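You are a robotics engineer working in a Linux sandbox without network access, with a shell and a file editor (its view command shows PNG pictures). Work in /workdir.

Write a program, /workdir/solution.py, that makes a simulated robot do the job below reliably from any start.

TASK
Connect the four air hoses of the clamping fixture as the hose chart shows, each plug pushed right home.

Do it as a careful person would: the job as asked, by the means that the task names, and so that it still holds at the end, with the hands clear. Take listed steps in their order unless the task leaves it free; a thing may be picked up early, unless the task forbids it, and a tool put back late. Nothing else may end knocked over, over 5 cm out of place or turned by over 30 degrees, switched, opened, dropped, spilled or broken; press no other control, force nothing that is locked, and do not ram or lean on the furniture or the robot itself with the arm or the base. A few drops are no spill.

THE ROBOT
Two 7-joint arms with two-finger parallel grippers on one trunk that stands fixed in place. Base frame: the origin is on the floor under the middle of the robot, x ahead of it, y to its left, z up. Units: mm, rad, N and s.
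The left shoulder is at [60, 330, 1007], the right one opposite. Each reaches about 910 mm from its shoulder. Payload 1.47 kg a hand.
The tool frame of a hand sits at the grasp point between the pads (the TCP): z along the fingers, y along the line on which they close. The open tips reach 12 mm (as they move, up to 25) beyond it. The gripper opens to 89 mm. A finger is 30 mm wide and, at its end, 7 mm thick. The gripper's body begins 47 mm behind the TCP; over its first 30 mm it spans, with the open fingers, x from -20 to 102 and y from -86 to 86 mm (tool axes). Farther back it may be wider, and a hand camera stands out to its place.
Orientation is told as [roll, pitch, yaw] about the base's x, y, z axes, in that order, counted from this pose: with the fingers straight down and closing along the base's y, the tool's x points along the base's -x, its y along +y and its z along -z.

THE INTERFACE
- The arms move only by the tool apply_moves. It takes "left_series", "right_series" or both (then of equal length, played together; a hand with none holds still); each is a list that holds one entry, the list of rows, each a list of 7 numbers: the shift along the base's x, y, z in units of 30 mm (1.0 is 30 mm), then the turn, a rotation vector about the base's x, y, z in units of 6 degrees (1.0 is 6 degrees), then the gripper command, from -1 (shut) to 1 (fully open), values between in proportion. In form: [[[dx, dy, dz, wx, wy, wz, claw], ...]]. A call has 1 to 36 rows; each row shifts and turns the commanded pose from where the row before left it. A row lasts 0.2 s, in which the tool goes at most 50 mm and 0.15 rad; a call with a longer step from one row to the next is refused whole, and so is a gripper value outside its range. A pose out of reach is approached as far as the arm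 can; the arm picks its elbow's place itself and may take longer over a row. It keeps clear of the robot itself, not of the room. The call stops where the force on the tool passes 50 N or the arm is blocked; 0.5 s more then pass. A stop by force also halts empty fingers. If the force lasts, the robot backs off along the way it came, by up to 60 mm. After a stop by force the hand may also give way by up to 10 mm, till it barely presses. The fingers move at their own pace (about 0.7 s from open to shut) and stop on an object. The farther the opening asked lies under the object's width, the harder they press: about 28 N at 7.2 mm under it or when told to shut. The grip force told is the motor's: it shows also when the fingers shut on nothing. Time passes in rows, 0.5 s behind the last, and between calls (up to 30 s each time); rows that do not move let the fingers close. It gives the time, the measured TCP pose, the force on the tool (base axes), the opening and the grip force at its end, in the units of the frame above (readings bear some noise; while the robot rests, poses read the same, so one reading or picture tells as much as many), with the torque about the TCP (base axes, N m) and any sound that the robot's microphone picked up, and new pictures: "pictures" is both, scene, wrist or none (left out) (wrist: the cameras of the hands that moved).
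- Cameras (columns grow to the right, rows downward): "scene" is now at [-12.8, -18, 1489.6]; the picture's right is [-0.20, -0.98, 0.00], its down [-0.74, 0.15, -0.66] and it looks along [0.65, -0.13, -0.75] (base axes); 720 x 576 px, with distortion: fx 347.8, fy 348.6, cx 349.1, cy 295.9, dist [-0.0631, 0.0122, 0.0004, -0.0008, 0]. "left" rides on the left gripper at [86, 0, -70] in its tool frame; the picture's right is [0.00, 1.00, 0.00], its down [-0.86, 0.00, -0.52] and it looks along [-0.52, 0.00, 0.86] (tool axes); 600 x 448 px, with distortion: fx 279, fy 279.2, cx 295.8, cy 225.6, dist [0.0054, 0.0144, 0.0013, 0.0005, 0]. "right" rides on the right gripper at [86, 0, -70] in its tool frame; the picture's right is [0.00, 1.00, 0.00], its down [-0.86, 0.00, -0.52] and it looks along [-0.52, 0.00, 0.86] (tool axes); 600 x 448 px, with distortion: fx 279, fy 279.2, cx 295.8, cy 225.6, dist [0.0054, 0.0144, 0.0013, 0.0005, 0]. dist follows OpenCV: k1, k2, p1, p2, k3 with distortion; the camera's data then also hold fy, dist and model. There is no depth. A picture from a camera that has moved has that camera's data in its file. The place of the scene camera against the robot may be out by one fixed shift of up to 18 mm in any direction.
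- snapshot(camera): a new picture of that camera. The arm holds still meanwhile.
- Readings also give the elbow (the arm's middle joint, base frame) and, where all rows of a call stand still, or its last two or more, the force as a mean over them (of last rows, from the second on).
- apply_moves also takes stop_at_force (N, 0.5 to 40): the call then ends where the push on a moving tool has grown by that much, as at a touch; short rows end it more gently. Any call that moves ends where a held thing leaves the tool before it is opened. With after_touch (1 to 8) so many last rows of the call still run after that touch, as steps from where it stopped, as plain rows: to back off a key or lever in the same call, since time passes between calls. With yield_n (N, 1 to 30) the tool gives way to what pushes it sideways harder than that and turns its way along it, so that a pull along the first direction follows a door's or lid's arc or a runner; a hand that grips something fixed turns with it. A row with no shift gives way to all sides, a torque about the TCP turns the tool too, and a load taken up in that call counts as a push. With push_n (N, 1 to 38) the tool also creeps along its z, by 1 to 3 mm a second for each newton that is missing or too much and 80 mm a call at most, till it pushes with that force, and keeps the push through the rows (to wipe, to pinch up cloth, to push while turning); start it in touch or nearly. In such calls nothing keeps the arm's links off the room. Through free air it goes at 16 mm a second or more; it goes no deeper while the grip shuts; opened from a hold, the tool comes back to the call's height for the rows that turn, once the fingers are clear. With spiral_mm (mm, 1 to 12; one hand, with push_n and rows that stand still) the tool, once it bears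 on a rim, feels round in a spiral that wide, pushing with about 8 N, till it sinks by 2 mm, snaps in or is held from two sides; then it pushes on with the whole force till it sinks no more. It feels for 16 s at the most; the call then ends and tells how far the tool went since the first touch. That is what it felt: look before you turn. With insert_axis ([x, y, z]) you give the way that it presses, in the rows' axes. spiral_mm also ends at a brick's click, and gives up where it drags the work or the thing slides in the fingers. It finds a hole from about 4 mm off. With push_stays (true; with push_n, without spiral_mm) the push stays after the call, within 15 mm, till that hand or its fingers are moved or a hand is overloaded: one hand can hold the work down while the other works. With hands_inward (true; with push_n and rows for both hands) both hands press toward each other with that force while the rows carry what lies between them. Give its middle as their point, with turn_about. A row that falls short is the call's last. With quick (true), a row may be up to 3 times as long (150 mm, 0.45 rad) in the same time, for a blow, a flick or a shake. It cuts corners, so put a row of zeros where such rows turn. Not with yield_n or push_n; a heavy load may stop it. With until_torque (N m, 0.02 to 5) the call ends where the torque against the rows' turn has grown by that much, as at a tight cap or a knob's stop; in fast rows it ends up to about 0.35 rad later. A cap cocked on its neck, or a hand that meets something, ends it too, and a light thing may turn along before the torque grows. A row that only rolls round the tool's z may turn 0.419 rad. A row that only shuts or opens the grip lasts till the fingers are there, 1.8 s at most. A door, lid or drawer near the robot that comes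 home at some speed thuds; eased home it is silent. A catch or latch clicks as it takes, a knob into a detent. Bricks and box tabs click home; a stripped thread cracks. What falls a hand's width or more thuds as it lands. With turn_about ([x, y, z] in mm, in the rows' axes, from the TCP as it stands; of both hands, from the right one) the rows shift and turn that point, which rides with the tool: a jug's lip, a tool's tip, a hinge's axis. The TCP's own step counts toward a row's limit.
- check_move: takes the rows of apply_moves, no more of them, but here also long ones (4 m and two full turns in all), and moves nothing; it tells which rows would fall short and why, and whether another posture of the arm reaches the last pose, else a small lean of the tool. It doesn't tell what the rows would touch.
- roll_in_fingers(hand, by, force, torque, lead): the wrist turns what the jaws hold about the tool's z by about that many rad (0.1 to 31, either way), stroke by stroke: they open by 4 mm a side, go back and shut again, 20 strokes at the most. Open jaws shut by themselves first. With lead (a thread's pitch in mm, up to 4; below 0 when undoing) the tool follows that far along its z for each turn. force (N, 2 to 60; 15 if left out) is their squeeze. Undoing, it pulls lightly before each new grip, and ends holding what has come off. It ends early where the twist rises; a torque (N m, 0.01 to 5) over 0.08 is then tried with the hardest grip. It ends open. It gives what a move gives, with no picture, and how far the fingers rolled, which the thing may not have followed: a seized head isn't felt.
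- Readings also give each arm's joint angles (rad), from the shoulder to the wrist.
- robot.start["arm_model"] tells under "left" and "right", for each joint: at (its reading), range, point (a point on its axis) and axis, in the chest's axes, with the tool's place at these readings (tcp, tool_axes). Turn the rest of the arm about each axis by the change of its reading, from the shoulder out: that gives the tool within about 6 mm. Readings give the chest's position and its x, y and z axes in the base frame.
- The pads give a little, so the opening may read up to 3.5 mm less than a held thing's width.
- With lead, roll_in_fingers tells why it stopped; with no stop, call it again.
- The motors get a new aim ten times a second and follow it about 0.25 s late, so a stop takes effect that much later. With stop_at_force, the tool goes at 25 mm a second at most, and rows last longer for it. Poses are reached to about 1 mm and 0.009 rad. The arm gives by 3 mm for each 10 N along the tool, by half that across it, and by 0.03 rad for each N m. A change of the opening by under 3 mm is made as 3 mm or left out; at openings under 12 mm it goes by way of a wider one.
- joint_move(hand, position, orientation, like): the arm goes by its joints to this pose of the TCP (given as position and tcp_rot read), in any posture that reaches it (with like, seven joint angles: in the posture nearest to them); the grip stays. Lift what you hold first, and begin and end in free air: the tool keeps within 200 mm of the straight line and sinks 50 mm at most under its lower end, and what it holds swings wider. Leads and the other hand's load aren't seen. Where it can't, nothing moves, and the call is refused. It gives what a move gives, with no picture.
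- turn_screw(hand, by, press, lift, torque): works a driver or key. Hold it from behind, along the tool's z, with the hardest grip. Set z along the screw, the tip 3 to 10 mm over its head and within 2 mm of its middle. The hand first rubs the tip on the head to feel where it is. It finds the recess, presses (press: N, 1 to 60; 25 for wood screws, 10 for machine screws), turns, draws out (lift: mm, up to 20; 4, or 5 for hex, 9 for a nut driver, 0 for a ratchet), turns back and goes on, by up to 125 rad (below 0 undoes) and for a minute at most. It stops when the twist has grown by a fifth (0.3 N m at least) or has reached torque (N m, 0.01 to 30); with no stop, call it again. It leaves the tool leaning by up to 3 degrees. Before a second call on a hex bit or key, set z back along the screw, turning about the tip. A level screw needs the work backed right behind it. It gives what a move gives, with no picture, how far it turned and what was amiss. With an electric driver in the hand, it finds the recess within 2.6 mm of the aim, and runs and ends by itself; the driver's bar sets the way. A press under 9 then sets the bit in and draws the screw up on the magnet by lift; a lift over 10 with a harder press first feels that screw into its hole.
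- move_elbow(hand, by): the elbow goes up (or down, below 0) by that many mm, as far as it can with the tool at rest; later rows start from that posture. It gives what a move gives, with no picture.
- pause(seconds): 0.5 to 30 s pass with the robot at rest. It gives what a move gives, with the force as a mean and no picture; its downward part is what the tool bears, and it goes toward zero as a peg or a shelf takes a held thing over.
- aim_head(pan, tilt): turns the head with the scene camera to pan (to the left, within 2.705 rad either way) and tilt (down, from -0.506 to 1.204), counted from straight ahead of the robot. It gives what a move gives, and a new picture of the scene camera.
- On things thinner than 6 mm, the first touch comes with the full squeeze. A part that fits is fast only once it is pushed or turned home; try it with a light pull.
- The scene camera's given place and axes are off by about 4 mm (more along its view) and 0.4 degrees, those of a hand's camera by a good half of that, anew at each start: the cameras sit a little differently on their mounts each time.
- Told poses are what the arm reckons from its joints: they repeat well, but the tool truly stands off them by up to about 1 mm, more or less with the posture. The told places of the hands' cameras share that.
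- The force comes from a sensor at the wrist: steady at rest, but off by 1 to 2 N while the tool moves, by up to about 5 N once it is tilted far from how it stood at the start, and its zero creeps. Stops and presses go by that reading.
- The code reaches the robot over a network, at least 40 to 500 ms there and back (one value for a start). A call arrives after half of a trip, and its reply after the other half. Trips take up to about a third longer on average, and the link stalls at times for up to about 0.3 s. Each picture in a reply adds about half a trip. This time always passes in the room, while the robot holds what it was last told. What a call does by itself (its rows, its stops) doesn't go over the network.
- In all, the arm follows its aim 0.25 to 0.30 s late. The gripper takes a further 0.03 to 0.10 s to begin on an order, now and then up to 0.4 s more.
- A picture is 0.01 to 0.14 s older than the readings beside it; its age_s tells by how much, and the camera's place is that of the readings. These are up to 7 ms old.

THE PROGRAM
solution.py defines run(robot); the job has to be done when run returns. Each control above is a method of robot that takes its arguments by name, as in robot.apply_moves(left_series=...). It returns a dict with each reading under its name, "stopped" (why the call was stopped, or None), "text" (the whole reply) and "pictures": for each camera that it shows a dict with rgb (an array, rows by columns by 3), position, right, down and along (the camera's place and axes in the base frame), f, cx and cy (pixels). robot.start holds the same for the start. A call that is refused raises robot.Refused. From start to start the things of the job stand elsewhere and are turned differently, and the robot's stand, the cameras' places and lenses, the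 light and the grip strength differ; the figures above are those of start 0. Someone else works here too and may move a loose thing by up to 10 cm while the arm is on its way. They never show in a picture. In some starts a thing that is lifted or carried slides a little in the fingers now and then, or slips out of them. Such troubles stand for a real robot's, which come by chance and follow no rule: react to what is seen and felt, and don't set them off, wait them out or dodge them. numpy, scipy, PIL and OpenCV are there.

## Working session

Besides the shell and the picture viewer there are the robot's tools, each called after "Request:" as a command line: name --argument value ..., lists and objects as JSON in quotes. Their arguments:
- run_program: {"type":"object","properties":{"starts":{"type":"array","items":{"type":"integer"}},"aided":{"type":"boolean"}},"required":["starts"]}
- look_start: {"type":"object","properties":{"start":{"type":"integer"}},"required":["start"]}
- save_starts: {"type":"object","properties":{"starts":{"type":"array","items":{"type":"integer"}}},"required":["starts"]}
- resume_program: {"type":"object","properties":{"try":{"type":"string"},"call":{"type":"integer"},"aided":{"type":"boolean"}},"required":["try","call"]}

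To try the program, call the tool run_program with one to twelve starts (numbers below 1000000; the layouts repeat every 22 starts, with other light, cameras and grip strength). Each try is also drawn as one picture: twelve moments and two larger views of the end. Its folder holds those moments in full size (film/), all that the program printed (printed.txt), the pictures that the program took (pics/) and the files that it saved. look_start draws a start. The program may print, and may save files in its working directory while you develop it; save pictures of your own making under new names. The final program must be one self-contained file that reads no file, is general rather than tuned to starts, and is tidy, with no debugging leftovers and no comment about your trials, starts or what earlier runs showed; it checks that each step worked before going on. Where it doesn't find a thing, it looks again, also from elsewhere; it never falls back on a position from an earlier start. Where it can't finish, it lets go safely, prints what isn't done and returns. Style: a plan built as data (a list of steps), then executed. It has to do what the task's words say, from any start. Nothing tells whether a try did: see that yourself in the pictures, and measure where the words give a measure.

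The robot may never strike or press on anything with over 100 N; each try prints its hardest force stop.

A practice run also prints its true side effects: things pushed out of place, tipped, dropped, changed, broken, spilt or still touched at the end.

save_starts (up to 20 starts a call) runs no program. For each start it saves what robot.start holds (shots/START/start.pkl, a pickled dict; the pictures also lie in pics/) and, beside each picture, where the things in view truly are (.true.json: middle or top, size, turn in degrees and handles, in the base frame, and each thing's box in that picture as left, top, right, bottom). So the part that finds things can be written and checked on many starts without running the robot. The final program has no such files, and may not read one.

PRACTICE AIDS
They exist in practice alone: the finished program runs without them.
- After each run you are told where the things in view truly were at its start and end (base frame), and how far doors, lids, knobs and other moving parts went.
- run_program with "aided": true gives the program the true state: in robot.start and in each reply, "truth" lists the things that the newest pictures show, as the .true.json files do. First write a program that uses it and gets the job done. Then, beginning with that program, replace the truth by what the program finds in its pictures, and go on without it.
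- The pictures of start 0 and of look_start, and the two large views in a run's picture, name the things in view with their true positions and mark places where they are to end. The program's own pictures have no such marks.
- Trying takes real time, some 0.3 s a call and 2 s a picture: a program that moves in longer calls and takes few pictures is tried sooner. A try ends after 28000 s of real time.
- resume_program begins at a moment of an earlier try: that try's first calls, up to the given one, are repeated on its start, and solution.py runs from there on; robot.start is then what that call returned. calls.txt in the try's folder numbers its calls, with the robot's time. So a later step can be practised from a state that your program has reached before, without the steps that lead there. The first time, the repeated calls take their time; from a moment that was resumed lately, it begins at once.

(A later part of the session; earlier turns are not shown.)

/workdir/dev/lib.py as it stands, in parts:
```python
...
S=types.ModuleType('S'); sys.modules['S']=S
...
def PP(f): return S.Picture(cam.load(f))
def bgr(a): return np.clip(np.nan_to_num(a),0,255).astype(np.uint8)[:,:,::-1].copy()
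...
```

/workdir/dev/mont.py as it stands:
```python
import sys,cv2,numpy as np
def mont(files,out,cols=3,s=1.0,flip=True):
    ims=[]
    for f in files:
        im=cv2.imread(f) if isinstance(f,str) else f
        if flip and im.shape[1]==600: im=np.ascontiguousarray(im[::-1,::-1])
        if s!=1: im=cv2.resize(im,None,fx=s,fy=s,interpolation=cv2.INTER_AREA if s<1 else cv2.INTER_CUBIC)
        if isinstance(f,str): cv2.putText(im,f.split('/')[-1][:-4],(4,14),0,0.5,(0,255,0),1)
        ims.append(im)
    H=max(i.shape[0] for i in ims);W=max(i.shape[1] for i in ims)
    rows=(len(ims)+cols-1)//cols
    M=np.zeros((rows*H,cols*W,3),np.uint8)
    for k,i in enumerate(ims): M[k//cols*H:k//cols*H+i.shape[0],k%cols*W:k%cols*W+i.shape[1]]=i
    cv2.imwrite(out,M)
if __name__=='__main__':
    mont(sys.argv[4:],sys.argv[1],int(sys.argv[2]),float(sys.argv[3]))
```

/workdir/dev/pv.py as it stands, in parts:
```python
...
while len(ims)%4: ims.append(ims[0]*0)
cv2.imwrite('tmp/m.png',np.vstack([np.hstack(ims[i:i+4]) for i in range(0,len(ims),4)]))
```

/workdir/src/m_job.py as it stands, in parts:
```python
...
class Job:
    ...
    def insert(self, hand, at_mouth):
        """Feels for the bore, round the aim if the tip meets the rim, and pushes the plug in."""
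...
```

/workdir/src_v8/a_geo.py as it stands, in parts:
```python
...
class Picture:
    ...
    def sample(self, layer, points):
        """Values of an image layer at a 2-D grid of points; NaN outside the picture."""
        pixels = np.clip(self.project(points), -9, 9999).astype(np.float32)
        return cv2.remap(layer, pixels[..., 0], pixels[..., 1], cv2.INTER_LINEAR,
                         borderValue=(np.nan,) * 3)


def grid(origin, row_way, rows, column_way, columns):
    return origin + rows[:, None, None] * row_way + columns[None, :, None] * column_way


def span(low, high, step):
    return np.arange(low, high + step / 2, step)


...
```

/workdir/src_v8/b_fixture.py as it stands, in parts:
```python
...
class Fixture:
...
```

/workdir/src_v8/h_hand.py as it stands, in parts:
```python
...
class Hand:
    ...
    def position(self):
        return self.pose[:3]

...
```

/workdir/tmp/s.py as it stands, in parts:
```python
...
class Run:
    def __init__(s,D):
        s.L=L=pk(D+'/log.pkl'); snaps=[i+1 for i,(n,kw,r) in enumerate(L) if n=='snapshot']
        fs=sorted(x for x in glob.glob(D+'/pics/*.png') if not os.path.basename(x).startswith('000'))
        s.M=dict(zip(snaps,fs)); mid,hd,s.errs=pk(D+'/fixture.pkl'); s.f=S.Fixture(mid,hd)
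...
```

Request:
run_program --starts '[110,111,114,118,119,121,124,126,127,128,129,131]'

```text
start 110: the program ran to its end; ended at 746 s after 353 calls; force stops 0; side effects: none; picture: runs/037_start110/film.png
truly, at the start (base frame, mm): blue air hose middle [601.0, -54.0, 743.0]; blue hose plug middle [595.0, 166.0, 748.0], turned -178.0 degrees; blue hose plug middle [607.0, -274.0, 748.0], turned 1.0 degrees; yellow air hose middle [536.0, 70.0, 743.0]; yellow hose plug middle [538.0, 290.0, 748.0], turned -1.0 degrees; yellow hose plug middle [533.0, -150.0, 748.0], turned 180.0 degrees; blue air hose middle [492.0, -313.0, 743.0]; blue hose plug middle [497.0, -93.0, 748.0], turned 179.0 degrees; blue hose plug middle [488.0, -533.0, 748.0], turned -1.0 degrees; yellow air hose middle [553.0, -184.0, 743.0]; yellow hose plug middle [591.0, 32.0, 748.0], turned -10.0 degrees; yellow hose plug middle [515.0, -401.0, 748.0], turned 171.0 degrees
truly, at the end (base frame, mm): blue air hose middle [565.0, -18.0, 766.0]; blue hose plug middle [675.0, 45.0, 787.0], turned -90.0 degrees; blue hose plug middle [675.0, -54.0, 787.0], turned 97.0 degrees; yellow air hose middle [600.0, -18.0, 781.0]; yellow hose plug middle [675.0, 142.0, 787.0], turned -90.0 degrees; yellow hose plug middle [675.0, -98.0, 787.0], turned 97.0 degrees; blue air hose middle [565.0, -223.0, 763.0]; blue hose plug middle [675.0, -142.0, 787.0], turned -85.0 degrees; blue hose plug middle [675.0, -285.0, 787.0], turned -90.0 degrees; yellow air hose middle [591.0, -241.0, 775.0]; yellow hose plug middle [675.0, -186.0, 787.0], turned 90.0 degrees; yellow hose plug middle [675.0, -382.0, 787.0], turned 90.0 degrees
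find the fixture and read the chart: done
feel the table: done
make room for plug 1: done
make room for plug 4: done
make room for plug 2: done
make room for plug 3: done
blue plug into port 1: done
yellow plug into port 2: done
yellow plug into port 4: the plug had to be laid free first
blue plug into port 3: done
yellow plug into port 4: the plug had to be laid free first
yellow plug into port 4: done
make room for plug B: done
make room for plug D: done
make room for plug C: done
make room for plug A: done
blue plug into port B: done
blue plug into port C: done
yellow plug into port D: done
yellow plug into port A: done
check the hoses against the chart: done
take the hands clear: done

start 111: the program ran to its end; ended at 814 s after 352 calls; force stops 0; side effects: none; picture: runs/037_start111/film.png
truly, at the start (base frame, mm): blue air hose middle [463.0, 44.0, 743.0]; blue hose plug middle [443.0, 264.0, 748.0], turned 4.0 degrees; blue hose plug middle [490.0, -174.0, 748.0], turned 6.0 degrees; yellow air hose middle [481.0, 194.0, 743.0]; yellow hose plug middle [461.0, 413.0, 748.0], turned 4.0 degrees; yellow hose plug middle [493.0, -26.0, 748.0], turned 3.0 degrees; blue air hose middle [483.0, -278.0, 743.0]; blue hose plug middle [451.0, -60.0, 748.0], turned -171.0 degrees; blue hose plug middle [516.0, -495.0, 748.0], turned 8.0 degrees; yellow air hose middle [549.0, -244.0, 743.0]; yellow hose plug middle [546.0, -24.0, 748.0], turned 1.0 degrees; yellow hose plug middle [552.0, -464.0, 748.0], turned -179.0 degrees
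truly, at the end (base frame, mm): blue air hose middle [513.0, 87.0, 765.0]; blue hose plug middle [625.0, 145.0, 787.0], turned -90.0 degrees; blue hose plug middle [625.0, 46.0, 787.0], turned 93.0 degrees; yellow air hose middle [525.0, 117.0, 764.0]; yellow hose plug middle [625.0, 242.0, 787.0], turned -92.0 degrees; yellow hose plug middle [624.0, 2.0, 787.0], turned -91.0 degrees; blue air hose middle [514.0, -121.0, 765.0]; blue hose plug middle [625.0, -42.0, 787.0], turned -86.0 degrees; blue hose plug middle [625.0, -185.0, 787.0], turned -91.0 degrees; yellow air hose middle [519.0, -190.0, 764.0]; yellow hose plug middle [625.0, -86.0, 787.0], turned -89.0 degrees; yellow hose plug middle [625.0, -282.0, 787.0], turned -90.0 degrees
find the fixture and read the chart: done
feel the table: done
make room for plug 4: done
make room for plug 2: done
make room for plug 1: done
make room for plug 3: done
yellow plug into port 4: done
yellow plug into port 2: done
blue plug into port 1: the plug had to be laid free first
blue plug into port 1: done
blue plug into port 3: done
make room for plug D: done
make room for plug C: done
make room for plug A: done
make room for plug B: done
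blue plug into port B: the plug had to be laid free first
blue plug into port B: done
blue plug into port C: done
yellow plug into port D: done
yellow plug into port A: done
check the hoses against the chart: done
take the hands clear: done

start 114: the program ran to its end; ended at 710 s after 365 calls; force stops 0; side effects: none; picture: runs/037_start114/film.png
truly, at the start (base frame, mm): blue air hose middle [621.0, 232.0, 744.0]; blue hose plug middle [635.0, 452.0, 748.0], turned 177.0 degrees; blue hose plug middle [611.0, 13.0, 748.0], turned -2.0 degrees; yellow air hose middle [539.0, 229.0, 745.0]; yellow hose plug middle [519.0, 447.0, 748.0], turned 2.0 degrees; yellow hose plug middle [588.0, 17.0, 748.0], turned -146.0 degrees; blue air hose middle [537.0, 19.0, 743.0]; blue hose plug middle [580.0, 235.0, 748.0], turned 169.0 degrees; blue hose plug middle [497.0, -197.0, 748.0], turned -11.0 degrees; yellow air hose middle [620.0, -83.0, 743.0]; yellow hose plug middle [636.0, 137.0, 748.0], turned -4.0 degrees; yellow hose plug middle [604.0, -302.0, 748.0], turned 177.0 degrees
truly, at the end (base frame, mm): blue air hose middle [563.0, 187.0, 766.0]; blue hose plug middle [675.0, 245.0, 787.0], turned -90.0 degrees; blue hose plug middle [675.0, 146.0, 787.0], turned 91.0 degrees; yellow air hose middle [589.0, 193.0, 770.0]; yellow hose plug middle [675.0, 342.0, 788.0], turned -98.0 degrees; yellow hose plug middle [675.0, 102.0, 787.0], turned -93.0 degrees; blue air hose middle [569.0, 4.0, 764.0]; blue hose plug middle [675.0, 58.0, 787.0], turned -91.0 degrees; blue hose plug middle [675.0, -85.0, 787.0], turned -91.0 degrees; yellow air hose middle [569.0, -90.0, 764.0]; yellow hose plug middle [675.0, 14.0, 787.0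], turned -84.0 degrees; yellow hose plug middle [675.0, -182.0, 787.0], turned -90.0 degrees
find the fixture and read the chart: done
feel the table: done
make room for plug 4: the plug had to be drawn from the fixture first
make room for plug 1: done
make room for plug 4: done
make room for plug 3: done
make room for plug 2: done
blue plug into port 1: the plug had to be laid free first
yellow plug into port 4: done
yellow plug into port 2: the plug had to be laid free first
yellow plug into port 2: done
blue plug into port 3: done
blue plug into port 1: done
make room for plug B: done
make room for plug D: done
make room for plug A: done
make room for plug C: done
blue plug into port B: done
blue plug into port C: done
yellow plug into port D: done
yellow plug into port A: done
check the hoses against the chart: done
take the hands clear: done

start 118: the program ran to its end; ended at 908 s after 409 calls; force stops 0; side effects: none; picture: runs/037_start118/film.png
truly, at the start (base frame, mm): blue air hose middle [612.0, 177.0, 743.0]; blue hose plug middle [578.0, 395.0, 748.0], turned -171.0 degrees; blue hose plug middle [645.0, -40.0, 748.0], turned 9.0 degrees; yellow air hose middle [480.0, 43.0, 743.0]; yellow hose plug middle [452.0, 261.0, 748.0], turned 7.0 degrees; yellow hose plug middle [508.0, -175.0, 748.0], turned -171.0 degrees; blue air hose middle [542.0, -92.0, 744.0]; blue hose plug middle [502.0, 124.0, 748.0], turned -166.0 degrees; blue hose plug middle [555.0, -311.0, 748.0], turned -4.0 degrees; yellow air hose middle [604.0, -222.0, 743.0]; yellow hose plug middle [573.0, -5.0, 748.0], turned 8.0 degrees; yellow hose plug middle [634.0, -441.0, 748.0], turned 7.0 degrees
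truly, at the end (base frame, mm): blue air hose middle [563.0, 86.0, 765.0]; blue hose plug middle [675.0, 145.0, 787.0], turned -93.0 degrees; blue hose plug middle [675.0, 46.0, 787.0], turned 91.0 degrees; yellow air hose middle [580.0, 100.0, 776.0]; yellow hose plug middle [675.0, 242.0, 787.0], turned -90.0 degrees; yellow hose plug middle [675.0, 2.0, 787.0], turned -92.0 degrees; blue air hose middle [576.0, -77.0, 769.0]; blue hose plug middle [675.0, -42.0, 787.0], turned -90.0 degrees; blue hose plug middle [675.0, -185.0, 787.0], turned -90.0 degrees; yellow air hose middle [569.0, -189.0, 763.0]; yellow hose plug middle [675.0, -86.0, 787.0], turned -89.0 degrees; yellow hose plug middle [675.0, -282.0, 787.0], turned -88.0 degrees
find the fixture and read the chart: done
feel the table: done
make room for plug 1: the plug had to be drawn from the fixture first
make room for plug 1: done
make room for plug 4: done
make room for plug 2: done
make room for plug 3: done
blue plug into port 1: the plug had to be laid free first
yellow plug into port 4: done
yellow plug into port 2: done
blue plug into port 3: the fingers came down on something
blue plug into port 3: the plug had to be laid free first
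blue plug into port 3: done
blue plug into port 1: done
make room for plug D: done
make room for plug B: done
make room for plug C: done
make room for plug A: done
blue plug into port B: done
blue plug into port C: the plug had to be laid free first
blue plug into port C: done
yellow plug into port D: done
yellow plug into port A: done
check the hoses against the chart: done
take the hands clear: done

start 119: the program ran to its end; ended at 1025 s after 471 calls; force stops 0; side effects: none; picture: runs/037_start119/film.png
truly, at the start (base frame, mm): blue air hose middle [610.0, 234.0, 743.0]; blue hose plug middle [574.0, 451.0, 748.0], turned -170.0 degrees; blue hose plug middle [647.0, 17.0, 748.0], turned 9.0 degrees; yellow air hose middle [524.0, 288.0, 743.0]; yellow hose plug middle [526.0, 507.0, 748.0], turned -1.0 degrees; yellow hose plug middle [521.0, 67.0, 748.0], turned -179.0 degrees; blue air hose middle [560.0, 31.0, 745.0]; blue hose plug middle [588.0, 248.0, 748.0], turned 175.0 degrees; blue hose plug middle [514.0, -184.0, 748.0], turned -25.0 degrees; yellow air hose middle [528.0, -68.0, 743.0]; yellow hose plug middle [488.0, 148.0, 748.0], turned 2.0 degrees; yellow hose plug middle [568.0, -285.0, 748.0], turned 6.0 degrees
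truly, at the end (base frame, mm): blue air hose middle [578.0, 159.0, 771.0]; blue hose plug middle [675.0, 245.0, 787.0], turned 91.0 degrees; blue hose plug middle [675.0, 146.0, 787.0], turned -87.0 degrees; yellow air hose middle [587.0, 195.0, 770.0]; yellow hose plug middle [675.0, 342.0, 787.0], turned 90.0 degrees; yellow hose plug middle [675.0, 102.0, 787.0], turned 94.0 degrees; blue air hose middle [574.0, 4.0, 764.0]; blue hose plug middle [675.0, 58.0, 787.0], turned 91.0 degrees; blue hose plug middle [675.0, -85.0, 787.0], turned 90.0 degrees; yellow air hose middle [568.0, -87.0, 769.0]; yellow hose plug middle [675.0, 14.0, 787.0], turned 90.0 degrees; yellow hose plug middle [675.0, -182.0, 787.0], turned 90.0 degrees
find the fixture and read the chart: done
feel the table: done
make room for plug 1: the plug had to be drawn from the fixture first
make room for plug 3: done
make room for plug 1: done
make room for plug 2: done
make room for plug 4: done
blue plug into port 3: the plug had to be laid free first
blue plug into port 1: done
yellow plug into port 2: done
blue plug into port 3: the plug had to be laid free first
blue plug into port 3: done
yellow plug into port 4: the fingers came down on something
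yellow plug into port 4: the fingers came down on something
yellow plug into port 4: the fingers came down on something
yellow plug into port 4: the fingers came down on something
yellow plug into port 4: the plug had to be laid free first
yellow plug into port 4: done
make room for plug D: done
make room for plug C: done
make room for plug B: done
make room for plug A: done
blue plug into port B: the plug had to be laid free first
blue plug into port B: done
blue plug into port C: done
yellow plug into port D: done
yellow plug into port A: done
check the hoses against the chart: done
take the hands clear: done

start 121: the program ran to its end; ended at 703 s after 346 calls; force stops 0; side effects: none; picture: runs/037_start121/film.png
truly, at the start (base frame, mm): blue air hose middle [606.0, 93.0, 743.0]; blue hose plug middle [600.0, 313.0, 748.0], turned -178.0 degrees; blue hose plug middle [612.0, -127.0, 748.0], turned 1.0 degrees; yellow air hose middle [546.0, -26.0, 743.0]; yellow hose plug middle [563.0, 193.0, 748.0], turned -5.0 degrees; yellow hose plug middle [529.0, -245.0, 748.0], turned 176.0 degrees; blue air hose middle [493.0, -168.0, 743.0]; blue hose plug middle [497.0, 52.0, 748.0], turned 179.0 degrees; blue hose plug middle [489.0, -388.0, 748.0], turned -1.0 degrees; yellow air hose middle [586.0, -278.0, 743.0]; yellow hose plug middle [556.0, -60.0, 748.0], turned 8.0 degrees; yellow hose plug middle [615.0, -496.0, 748.0], turned -172.0 degrees
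truly, at the end (base frame, mm): blue air hose middle [563.0, 37.0, 764.0]; blue hose plug middle [675.0, 95.0, 787.0], turned -90.0 degrees; blue hose plug middle [675.0, -4.0, 787.0], turned 94.0 degrees; yellow air hose middle [574.0, 65.0, 771.0]; yellow hose plug middle [675.0, 192.0, 787.0], turned -90.0 degrees; yellow hose plug middle [675.0, -48.0, 787.0], turned -92.0 degrees; blue air hose middle [564.0, -171.0, 765.0]; blue hose plug middle [675.0, -92.0, 787.0], turned -89.0 degrees; blue hose plug middle [675.0, -235.0, 787.0], turned -90.0 degrees; yellow air hose middle [569.0, -239.0, 764.0]; yellow hose plug middle [675.0, -136.0, 787.0], turned -88.0 degrees; yellow hose plug middle [675.0, -332.0, 787.0], turned -87.0 degrees
find the fixture and read the chart: done
feel the table: done
make room for plug 1: done
make room for plug 4: done
make room for plug 2: done
make room for plug 3: done
blue plug into port 1: done
yellow plug into port 4: done
yellow plug into port 2: done
blue plug into port 3: the plug had to be laid free first
blue plug into port 3: the plug had to be laid free first
blue plug into port 3: done
make room for plug D: done
make room for plug B: done
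make room for plug A: done
make room for plug C: done
blue plug into port B: done
blue plug into port C: done
yellow plug into port D: done
yellow plug into port A: done
check the hoses against the chart: done
take the hands clear: done

start 124: the program ran to its end; ended at 1010 s after 495 calls; force stops 0; side effects: none; picture: runs/037_start124/film.png
truly, at the start (base frame, mm): blue air hose middle [560.0, 71.0, 744.0]; blue hose plug middle [544.0, 288.0, 748.0], turned -159.0 degrees; blue hose plug middle [555.0, -149.0, 748.0], turned -2.0 degrees; yellow air hose middle [540.0, 201.0, 743.0]; yellow hose plug middle [555.0, 420.0, 748.0], turned -2.0 degrees; yellow hose plug middle [494.0, -14.0, 748.0], turned -20.0 degrees; blue air hose middle [571.0, -114.0, 744.0]; blue hose plug middle [587.0, 105.0, 748.0], turned -4.0 degrees; blue hose plug middle [550.0, -332.0, 748.0], turned 175.0 degrees; yellow air hose middle [606.0, -191.0, 744.0]; yellow hose plug middle [666.0, 21.0, 748.0], turned -18.0 degrees; yellow hose plug middle [556.0, -405.0, 748.0], turned 170.0 degrees
truly, at the end (base frame, mm): blue air hose middle [571.0, 72.0, 764.0]; blue hose plug middle [675.0, 145.0, 787.0], turned -91.0 degrees; blue hose plug middle [675.0, 46.0, 787.0], turned 99.0 degrees; yellow air hose middle [578.0, 106.0, 769.0]; yellow hose plug middle [675.0, 242.0, 787.0], turned -90.0 degrees; yellow hose plug middle [675.0, 2.0, 787.0], turned -101.0 degrees; blue air hose middle [583.0, -82.0, 767.0]; blue hose plug middle [675.0, -42.0, 787.0], turned -95.0 degrees; blue hose plug middle [675.0, -185.0, 787.0], turned 93.0 degrees; yellow air hose middle [569.0, -191.0, 763.0]; yellow hose plug middle [675.0, -86.0,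 787.0], turned -86.0 degrees; yellow hose plug middle [675.0, -282.0, 787.0], turned -90.0 degrees
find the fixture and read the chart: done
feel the table: done
make room for plug 4: the plug had to be drawn from the fixture first
make room for plug 4: done
make room for plug 3: done
make room for plug 1: done
make room for plug 2: done
yellow plug into port 4: done
blue plug into port 3: the plug had to be laid free first
yellow plug into port 2: done
blue plug into port 1: done
blue plug into port 3: the plug had to be laid free first
blue plug into port 3: the plug had to be laid free first
blue plug into port 3: the plug had to be laid free first
blue plug into port 3: the plug slipped out of the fingers
blue plug into port 3: the plug slipped out of the fingers
blue plug into port 3: the plug had to be laid free first
blue plug into port 3: done
make room for plug D: done
make room for plug A: done
make room for plug B: done
make room for plug C: done
blue plug into port B: the plug had to be laid free first
blue plug into port B: done
blue plug into port C: the plug had to be laid free first
blue plug into port C: done
yellow plug into port D: done
yellow plug into port A: done
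check the hoses against the chart: done
take the hands clear: done

start 126: the program ran to its end; ended at 978 s after 460 calls; force stops 0; side effects: none; picture: runs/037_start126/film.png
truly, at the start (base frame, mm): blue air hose middle [566.0, 74.0, 743.0]; blue hose plug middle [556.0, 294.0, 748.0], turned -177.0 degrees; blue hose plug middle [578.0, -145.0, 748.0], turned 3.0 degrees; yellow air hose middle [426.0, 116.0, 743.0]; yellow hose plug middle [449.0, 334.0, 748.0], turned -6.0 degrees; yellow hose plug middle [402.0, -103.0, 748.0], turned 174.0 degrees; blue air hose middle [516.0, -96.0, 743.0]; blue hose plug middle [529.0, 124.0, 748.0], turned 177.0 degrees; blue hose plug middle [504.0, -315.0, 748.0], turned -3.0 degrees; yellow air hose middle [605.0, -190.0, 743.0]; yellow hose plug middle [606.0, 30.0, 748.0], turned 0.0 degrees; yellow hose plug middle [604.0, -410.0, 748.0], turned -180.0 degrees
truly, at the end (base frame, mm): blue air hose middle [535.0, 45.0, 766.0]; blue hose plug middle [625.0, 145.0, 787.0], turned -90.0 degrees; blue hose plug middle [625.0, 46.0, 787.0], turned 93.0 degrees; yellow air hose middle [533.0, 97.0, 777.0]; yellow hose plug middle [625.0, 242.0, 787.0], turned -91.0 degrees; yellow hose plug middle [625.0, 2.0, 787.0], turned -94.0 degrees; blue air hose middle [522.0, -88.0, 765.0]; blue hose plug middle [625.0, -41.0, 787.0], turned -92.0 degrees; blue hose plug middle [625.0, -185.0, 787.0], turned -91.0 degrees; yellow air hose middle [547.0, -140.0, 770.0]; yellow hose plug middle [625.0, -86.0, 787.0], turned -90.0 degrees; yellow hose plug middle [625.0, -282.0, 787.0], turned 90.0 degrees
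find the fixture and read the chart: done
feel the table: done
make room for plug 4: the plug had to be drawn from the fixture first
make room for plug 1: done
make room for plug 4: done
make room for plug 3: done
make room for plug 2: done
blue plug into port 1: the plug had to be laid free first
blue plug into port 1: done
yellow plug into port 4: the plug had to be laid free first
yellow plug into port 4: done
blue plug into port 3: the plug had to be laid free first
blue plug into port 3: the plug had to be laid free first
blue plug into port 3: the plug slipped out of the fingers
yellow plug into port 2: done
blue plug into port 3: the plug had to be laid free first
blue plug into port 3: done
make room for plug B: done
make room for plug D: done
make room for plug C: done
make room for plug A: done
blue plug into port B: the plug slipped out of the fingers
blue plug into port B: done
blue plug into port C: done
yellow plug into port D: done
yellow plug into port A: done
check the hoses against the chart: done
take the hands clear: done

start 127: the program ran to its end; ended at 2068 s after 1047 calls; force stops 1, the hardest at 54 N; side effects: none; picture: runs/037_start127/film.png
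truly, at the start (base frame, mm): blue air hose middle [609.0, 93.0, 743.0]; blue hose plug middle [609.0, 313.0, 748.0], turned -180.0 degrees; blue hose plug middle [610.0, -127.0, 748.0], turned 0.0 degrees; yellow air hose middle [494.0, -12.0, 743.0]; yellow hose plug middle [478.0, 207.0, 748.0], turned 4.0 degrees; yellow hose plug middle [509.0, -232.0, 748.0], turned -175.0 degrees; blue air hose middle [526.0, -318.0, 743.0]; blue hose plug middle [551.0, -99.0, 748.0], turned 174.0 degrees; blue hose plug middle [502.0, -537.0, 748.0], turned -6.0 degrees; yellow air hose middle [647.0, -283.0, 743.0]; yellow hose plug middle [639.0, -63.0, 748.0], turned 2.0 degrees; yellow hose plug middle [655.0, -503.0, 748.0], turned -177.0 degrees
truly, at the end (base frame, mm): blue air hose middle [592.0, 9.0, 777.0]; blue hose plug middle [675.0, 95.0, 787.0], turned 94.0 degrees; blue hose plug middle [675.0, -4.0, 787.0], turned 97.0 degrees; yellow air hose middle [623.0, 101.0, 807.0]; yellow hose plug middle [675.0, 192.0, 787.0], turned 162.0 degrees; yellow hose plug middle [675.0, -48.0, 787.0], turned -116.0 degrees; blue air hose middle [603.0, -13.0, 773.0]; blue hose plug middle [675.0, -92.0, 787.0], turned -78.0 degrees; blue hose plug middle [549.0, -77.0, 749.0], turned -42.0 degrees; yellow air hose middle [594.0, -192.0, 776.0]; yellow hose plug middle [675.0, -135.0, 787.0], turned -92.0 degrees; yellow hose plug middle [675.0, -332.0, 787.0], turned -91.0 degrees
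 the plug is out of reach
make room for plug D: done
make room for plug B: the plug had to be drawn from the fixture first
make room for plug B: done
make room for plug A: done
make room for plug C: done
blue plug into port B: the plug does not find the bore
blue plug into port B: the plug is not where it was seen
blue plug into port B: done
blue plug into port C: the plug is not where it was seen
blue plug into port C: the plug is not where it was seen
blue plug into port C: the plug is not where it was seen
yellow plug into port D: done
yellow plug into port A: port A is not in view
yellow plug into port A: port A is not in view
yellow plug into port A: port A is not in view
blue plug into port C: the hose caught
blue plug into port C: the hose caught
blue plug into port C: the plug had to be laid free first
yellow plug into port A: port A is not in view
yellow plug into port A: port A is not in view
yellow plug into port A: port A is not in view
blue plug into port C: the fingers did not close on the plug
blue plug into port C: the fingers came down on something
yellow plug into port A: port A is not in view
yellow plug into port A: port A is not in view
check the hoses against the chart: 1 of 4 hoses are connected
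check the hoses against the chart: 1 of 4 hoses are connected
make room for plug 4: done
make room for plug 3: done
make room for plug 2: done
make room for plug 1: done
yellow plug into port 4: done
blue plug into port 3: done
yellow plug into port 2: done
blue plug into port 1: the plug had to be laid free first
blue plug into port 1: done
make room for plug D: done
make room for plug A: done
make room for plug B: done
make room for plug C: the plug had to be drawn from the fixture first
make room for plug C: done
blue plug into port B: done
blue plug into port C: the plug had to be laid free first
blue plug into port C: the plug had to be laid free first
blue plug into port C: the plug had to be laid free first
yellow plug into port D: done
yellow plug into port A: done
blue plug into port C: the plug had to be laid free first
blue plug into port C: the plug had to be laid free first
blue plug into port C: the plug had to be laid free first
blue plug into port C: the plug had to be laid free first
blue plug into port C: the plug had to be laid free first
check the hoses against the chart: 3 of 4 hoses are connected
check the hoses against the chart: 3 of 4 hoses are connected
take the hands clear: done
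Not done: the blue hose from 3 to C.

start 128: the program ran to its end; ended at 795 s after 410 calls; force stops 0; side effects: none; picture: runs/037_start128/film.png
truly, at the start (base frame, mm): blue air hose middle [610.0, 112.0, 744.0]; blue hose plug middle [599.0, 331.0, 748.0], turned 5.0 degrees; blue hose plug middle [579.0, -104.0, 748.0], turned 161.0 degrees; yellow air hose middle [522.0, 59.0, 743.0]; yellow hose plug middle [498.0, 278.0, 748.0], turned 6.0 degrees; yellow hose plug middle [546.0, -160.0, 748.0], turned -173.0 degrees; blue air hose middle [469.0, -98.0, 743.0]; blue hose plug middle [472.0, 122.0, 748.0], turned 179.0 degrees; blue hose plug middle [466.0, -318.0, 748.0], turned -1.0 degrees; yellow air hose middle [634.0, -179.0, 743.0]; yellow hose plug middle [639.0, 41.0, 748.0], turned -2.0 degrees; yellow hose plug middle [623.0, -398.0, 748.0], turned 179.0 degrees
truly, at the end (base frame, mm): blue air hose middle [564.0, 91.0, 762.0]; blue hose plug middle [675.0, 145.0, 787.0], turned 91.0 degrees; blue hose plug middle [675.0, 46.0, 787.0], turned 101.0 degrees; yellow air hose middle [603.0, 81.0, 781.0]; yellow hose plug middle [675.0, 242.0, 787.0], turned 92.0 degrees; yellow hose plug middle [675.0, 2.0, 787.0], turned 98.0 degrees; blue air hose middle [566.0, -115.0, 764.0]; blue hose plug middle [675.0, -42.0, 787.0], turned -90.0 degrees; blue hose plug middle [675.0, -185.0, 787.0], turned -91.0 degrees; yellow air hose middle [593.0, -140.0, 770.0]; yellow hose plug middle [675.0, -86.0, 787.0], turned -91.0 degrees; yellow hose plug middle [675.0, -281.0, 787.0], turned -91.0 degrees
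find the fixture and read the chart: done
feel the table: done
make room for plug 4: the plug had to be drawn from the fixture first
make room for plug 1: done
make room for plug 4: done
make room for plug 2: done
make room for plug 3: done
blue plug into port 1: done
yellow plug into port 4: the fingers came down on something
yellow plug into port 4: the plug had to be laid free first
yellow plug into port 2: done
yellow plug into port 4: the plug had to be laid free first
blue plug into port 3: the plug had to be laid free first
blue plug into port 3: done
yellow plug into port 4: done
make room for plug B: done
make room for plug D: done
make room for plug C: done
make room for plug A: done
blue plug into port B: done
blue plug into port C: done
yellow plug into port D: done
yellow plug into port A: done
check the hoses against the chart: done
take the hands clear: done

start 129: the program ran to its end; ended at 905 s after 436 calls; force stops 0; side effects: none; picture: runs/037_start129/film.png
truly, at the start (base frame, mm): blue air hose middle [605.0, 252.0, 744.0]; blue hose plug middle [569.0, 469.0, 748.0], turned 11.0 degrees; blue hose plug middle [623.0, 33.0, 748.0], turned -177.0 degrees; yellow air hose middle [568.0, 127.0, 744.0]; yellow hose plug middle [584.0, 347.0, 748.0], turned -5.0 degrees; yellow hose plug middle [532.0, -90.0, 748.0], turned 165.0 degrees; blue air hose middle [578.0, -234.0, 744.0]; blue hose plug middle [598.0, -15.0, 748.0], turned 171.0 degrees; blue hose plug middle [575.0, -454.0, 748.0], turned 0.0 degrees; yellow air hose middle [640.0, -19.0, 743.0]; yellow hose plug middle [656.0, 200.0, 748.0], turned -4.0 degrees; yellow hose plug middle [621.0, -238.0, 748.0], turned 177.0 degrees
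truly, at the end (base frame, mm): blue air hose middle [562.0, 138.0, 765.0]; blue hose plug middle [675.0, 195.0, 787.0], turned -92.0 degrees; blue hose plug middle [675.0, 96.0, 787.0], turned -92.0 degrees; yellow air hose middle [576.0, 167.0, 765.0]; yellow hose plug middle [675.0, 292.0, 787.0], turned -93.0 degrees; yellow hose plug middle [675.0, 52.0, 787.0], turned -91.0 degrees; blue air hose middle [564.0, -57.0, 770.0]; blue hose plug middle [675.0, 8.0, 787.0], turned -90.0 degrees; blue hose plug middle [675.0, -135.0, 787.0], turned -90.0 degrees; yellow air hose middle [569.0, -140.0, 764.0]; yellow hose plug middle [675.0, -36.0, 787.0], turned -88.0 degrees; yellow hose plug middle [675.0, -232.0, 787.0], turned -90.0 degrees
find the fixture and read the chart: done
feel the table: done
make room for plug 4: the plug had to be drawn from the fixture first
make room for plug 3: done
make room for plug 1: done
make room for plug 4: done
make room for plug 2: done
blue plug into port 3: the plug had to be laid free first
blue plug into port 1: the plug had to be laid free first
yellow plug into port 4: done
blue plug into port 1: done
yellow plug into port 2: the plug had to be laid free first
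yellow plug into port 2: the plug did not stay in port 2
yellow plug into port 2: done
blue plug into port 3: done
make room for plug D: done
make room for plug B: done
make room for plug C: done
make room for plug A: done
blue plug into port B: done
blue plug into port C: done
yellow plug into port D: done
yellow plug into port A: done
check the hoses against the chart: done
take the hands clear: done

start 131: the program ran to its end; ended at 1214 s after 584 calls; force stops 0; side effects: none; picture: runs/037_start131/film.png
truly, at the start (base frame, mm): blue air hose middle [457.0, 64.0, 745.0]; blue hose plug middle [453.0, 283.0, 748.0], turned -172.0 degrees; blue hose plug middle [462.0, -154.0, 748.0], turned 4.0 degrees; yellow air hose middle [531.0, 160.0, 743.0]; yellow hose plug middle [489.0, 376.0, 748.0], turned 11.0 degrees; yellow hose plug middle [573.0, -56.0, 748.0], turned -169.0 degrees; blue air hose middle [444.0, -89.0, 745.0]; blue hose plug middle [447.0, 131.0, 748.0], turned -179.0 degrees; blue hose plug middle [451.0, -308.0, 748.0], turned 5.0 degrees; yellow air hose middle [488.0, -88.0, 743.0]; yellow hose plug middle [494.0, 132.0, 748.0], turned -2.0 degrees; yellow hose plug middle [483.0, -308.0, 748.0], turned 179.0 degrees
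truly, at the end (base frame, mm): blue air hose middle [540.0, 125.0, 774.0]; blue hose plug middle [625.0, 195.0, 787.0], turned 89.0 degrees; blue hose plug middle [625.0, 96.0, 787.0], turned -84.0 degrees; yellow air hose middle [536.0, 179.0, 771.0]; yellow hose plug middle [625.0, 292.0, 787.0], turned 90.0 degrees; yellow hose plug middle [625.0, 52.0, 787.0], turned 84.0 degrees; blue air hose middle [556.0, -12.0, 800.0]; blue hose plug middle [625.0, 8.0, 787.0], turned 85.0 degrees; blue hose plug middle [625.0, -135.0, 787.0], turned 90.0 degrees; yellow air hose middle [518.0, -138.0, 766.0]; yellow hose plug middle [625.0, -36.0, 787.0], turned -89.0 degrees; yellow hose plug middle [625.0, -232.0, 787.0], turned -90.0 degrees
find the fixture and read the chart: done
feel the table: done
make room for plug 2: the plug had to be drawn from the fixture first
make room for plug 2: done
make room for plug 4: done
make room for plug 1: done
make room for plug 3: done
yellow plug into port 2: done
yellow plug into port 4: the plug had to be laid free first
yellow plug into port 4: done
blue plug into port 1: the plug slipped out of the fingers
blue plug into port 3: the plug had to be laid free first
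blue plug into port 3: done
blue plug into port 1: the plug had to be laid free first
blue plug into port 1: done
make room for plug D: done
make room for plug A: done
make room for plug B: done
make room for plug C: done
blue plug into port B: the plug had to be laid free first
blue plug into port B: the plug had to be laid free first
blue plug into port B: the plug had to be laid free first
blue plug into port C: the hose had to be drawn back onto the table first
blue plug into port C: done
yellow plug into port D: done
yellow plug into port A: done
blue plug into port B: the plug had to be laid free first
blue plug into port B: done
check the hoses against the chart: done
take the hands clear: done
```

```bash
cd /workdir; cp solution.py src_v8/solution_tidy.py; head -42 runs/037_start127/printed.txt; ls runs/037_start127; ls runs/037_start127/pics | wc -l; grep -v "apply_moves$\|snapshot$\|check_move$" runs/037_start127/calls.txt | head
```

```text
find the fixture and read the chart: done
feel the table: done
make room for plug 1: done
make room for plug 4: the plug had to be drawn from the fixture first
make room for plug 4: done
make room for plug 3: done
make room for plug 2: done
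yellow plug into port 4: the plug had to be laid free first
blue plug into port 1: the plug had to be laid free first
blue plug into port 1: the plug had to be laid free first
blue plug into port 3: done
blue plug into port 1: the plug had to be laid free first
yellow plug into port 4: the plug had to be laid free first
yellow plug into port 4: done
yellow plug into port 2: the plug had to be laid free first
yellow plug into port 2: done
blue plug into port 1: the hose had to be drawn back onto the table first
blue plug into port 1: the fingers came down on something
blue plug into port 1: the plug did not stay in port 1
blue plug into port 1: the plug is out of reach
blue plug into port 1: the plug is out of reach
make room for plug D: done
make room for plug B: the plug had to be drawn from the fixture first
make room for plug B: done
make room for plug A: done
make room for plug C: done
blue plug into port B: the plug does not find the bore
blue plug into port B: the plug is not where it was seen
blue plug into port B: done
blue plug into port C: the plug is not where it was seen
blue plug into port C: the plug is not where it was seen
blue plug into port C: the plug is not where it was seen
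yellow plug into port D: done
yellow plug into port A: port A is not in view
yellow plug into port A: port A is not in view
yellow plug into port A: port A is not in view
blue plug into port C: the hose caught
blue plug into port C: the hose caught
blue plug into port C: the plug had to be laid free first
yellow plug into port A: port A is not in view
yellow plug into port A: port A is not in view
yellow plug into port A: port A is not in view
calls.txt
film
film.png
pics
printed.txt
solution.py
342
```

View /workdir/runs/037_start127/film.png

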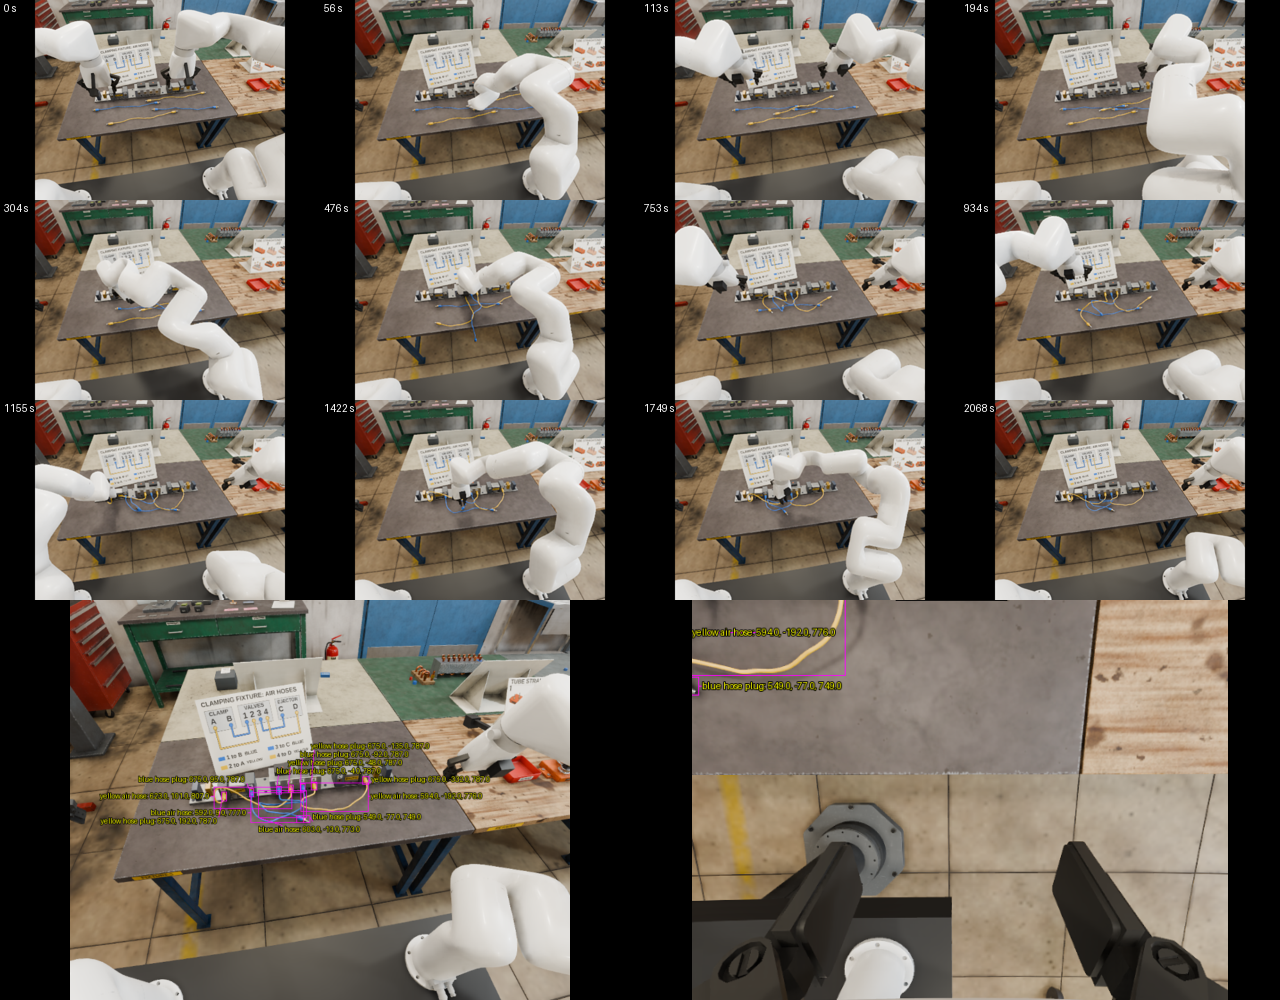

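```bash
cd /workdir; cat dev/lib.py; cat runs/037_start127/pics/020_left.json | head -c 700; echo; ls runs/037_start127/pics | grep png | sed 's/.png//' | tr '\n' ' ' | cut -c1-900; grep -n -i "stop" runs/037_start127/calls.txt | head
```

```text
import glob,pickle,sys,types,numpy as np,cv2
sys.path.insert(0,'/workdir/dev')
from mont import mont
def source(): return ''.join(open(f).read() for f in sorted(glob.glob('/workdir/src/[a-y]_*.py')))
S=types.ModuleType('S'); sys.modules['S']=S
open('/workdir/tmp/_all.py','w').write(source())
S.say=lambda *a: None
exec(compile(source(),'/workdir/tmp/_all.py','exec'),S.__dict__)
def pk(f): return pickle.load(open(f,'rb'))
def P(f): return S.Picture(pk(f)['pic'])
import json,cam
def PP(f): return S.Picture(cam.load(f))
def bgr(a): return np.clip(np.nan_to_num(a),0,255).astype(np.uint8)[:,:,::-1].copy()
np.set_printoptions(suppress=True,precision=2,linewidth=160)
def draw(views,plugs,f,s=2.0):
    g=S.grid(f.middle-[0,0,43],f.inward,S.span(-330,40,s)[::-1],f.left,S.span(-540,540,s)[::-1])
    a,b=[v.picture.sample(v.picture.rgb,g) for v in (views[0],views[-1])]
    w=np.zeros(a.shape[:2],bool); w[:,:a.shape[1]//2]=True; w=(w&np.isfinite(a[...,0]))|~np.isfinite(b[...,0])
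    im=bgr(np.where(w[...,None],a,b))
    def px(p): q=f.local(p); return (int(round((540-q[1])/s)),int(round((40-q[0])/s)))
    for i,p in enumerate(plugs):
        if p.hose is not None and plugs.index(p.other)>i:
            cv2.polylines(im,[np.array([px(q) for q in p.hose])],False,[(0,0,255),(0,130,0),(255,0,255),(0,0,0),(255,255,255)][sum(1 for k,q in enumerate(plugs[:i]) if q.other is not None and plugs.index(q.other)>k)%5],1)
        cv2.arrowedLine(im,px(p.point(-22)),px(p.point(22)),(0,255,0) if p.other else (0,0,255),1,tipLength=.2)
        cv2.putText(im,'%s%d/%d'%(p.port+':' if p.port else '',p.match*100,getattr(p,'cost',-1)),px(p.centre+[-22,20,0]),0,.35,(255,255,255),1)
    return im
{"position": [517.9, 132.5, 1194.3], "right": [0.0018, -1.0, 0.0001], "down": [-0.9819, -0.0017, 0.1897], "along": [-0.1897, -0.0005, -0.9819], "f": 279.0, "cx": 295.8, "cy": 225.6, "fy": 279.2, "dist": [0.0054, 0.0144, 0.0013, 0.0005, 0], "model": "radial", "age_s": 0.026}
000_left 000_right 000_scene 002_left 003_right 011_left 020_left 021_right 044_left 045_right 050_right 068_left 070_right 075_right 092_left 093_right 098_right 1005_right 1019_left 1020_right 1027_right 1041_left 1042_right 1049_right 1064_left 1065_right 1072_right 1086_left 1087_right 1094_right 1109_left 1110_right 1112_left 1113_right 114_left 115_right 120_right 129_right 153_right 155_left 156_right 161_right 177_left 178_right 182_right 198_left 199_right 204_right 213_right 234_right 236_left 237_right 242_right 257_left 258_right 262_right 271_right 294_right 297_left 298_right 300_left 301_right 319_left 320_right 325_left 334_left 335_right 339_left 348_left 373_left 376_left 377_right 392_left 393_right 408_left 409_right 421_left 422_right 427_left 435_left 527_left 528_right 532_right 534_left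 535_right 540_left 548_left 574_left 576_left 577_right 581_right 583_left 584
```

```bash
cd /workdir; cat > dev/tv.py <<'EOF'
"""top views of a tidy run: tv.py RUN face_x mid_y [first last]"""
import sys; sys.path.insert(0,'/workdir/dev')
from lib import *
import os
D='runs/'+sys.argv[1]; f=S.Fixture(np.array([float(sys.argv[2]),float(sys.argv[3]),787.]),0.)
lo,hi=map(int,sys.argv[4:6]) if len(sys.argv)>4 else (0,9999)
fs=sorted(glob.glob(D+'/pics/*.png'),key=lambda x:int(os.path.basename(x).split('_')[0]))
ims=[]
for a,b in zip(fs,fs[1:]):
    k=int(os.path.basename(a).split('_')[0])
    if not(lo<=k<=hi and 'left' in a and 'right' in b): continue
    pa,pb=PP(a),PP(b)
    if min(pa.position[2],pb.position[2])<1150 or k<5: continue
    s=1.6; g=S.grid(f.middle-[0,0,43],f.inward,S.span(-290,20,s)[::-1],f.left,S.span(-480,480,s)[::-1])
    x,y=pa.sample(pa.rgb,g),pb.sample(pb.rgb,g); w=np.zeros(x.shape[:2],bool); w[:,:x.shape[1]//2]=True
    im=bgr(np.where(w[...,None],x,y)); cv2.putText(im,str(k),(4,16),0,.5,(0,255,0),1); ims.append(im)
while len(ims)%3: ims.append(ims[0]*0)
cv2.imwrite('tmp/m.png',np.vstack([np.hstack(ims[i:i+3]) for i in range(0,len(ims),3)]))
EOF
python3 dev/tv.py 037_start127 683 -70 0 590
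```

```text
(no output)
```

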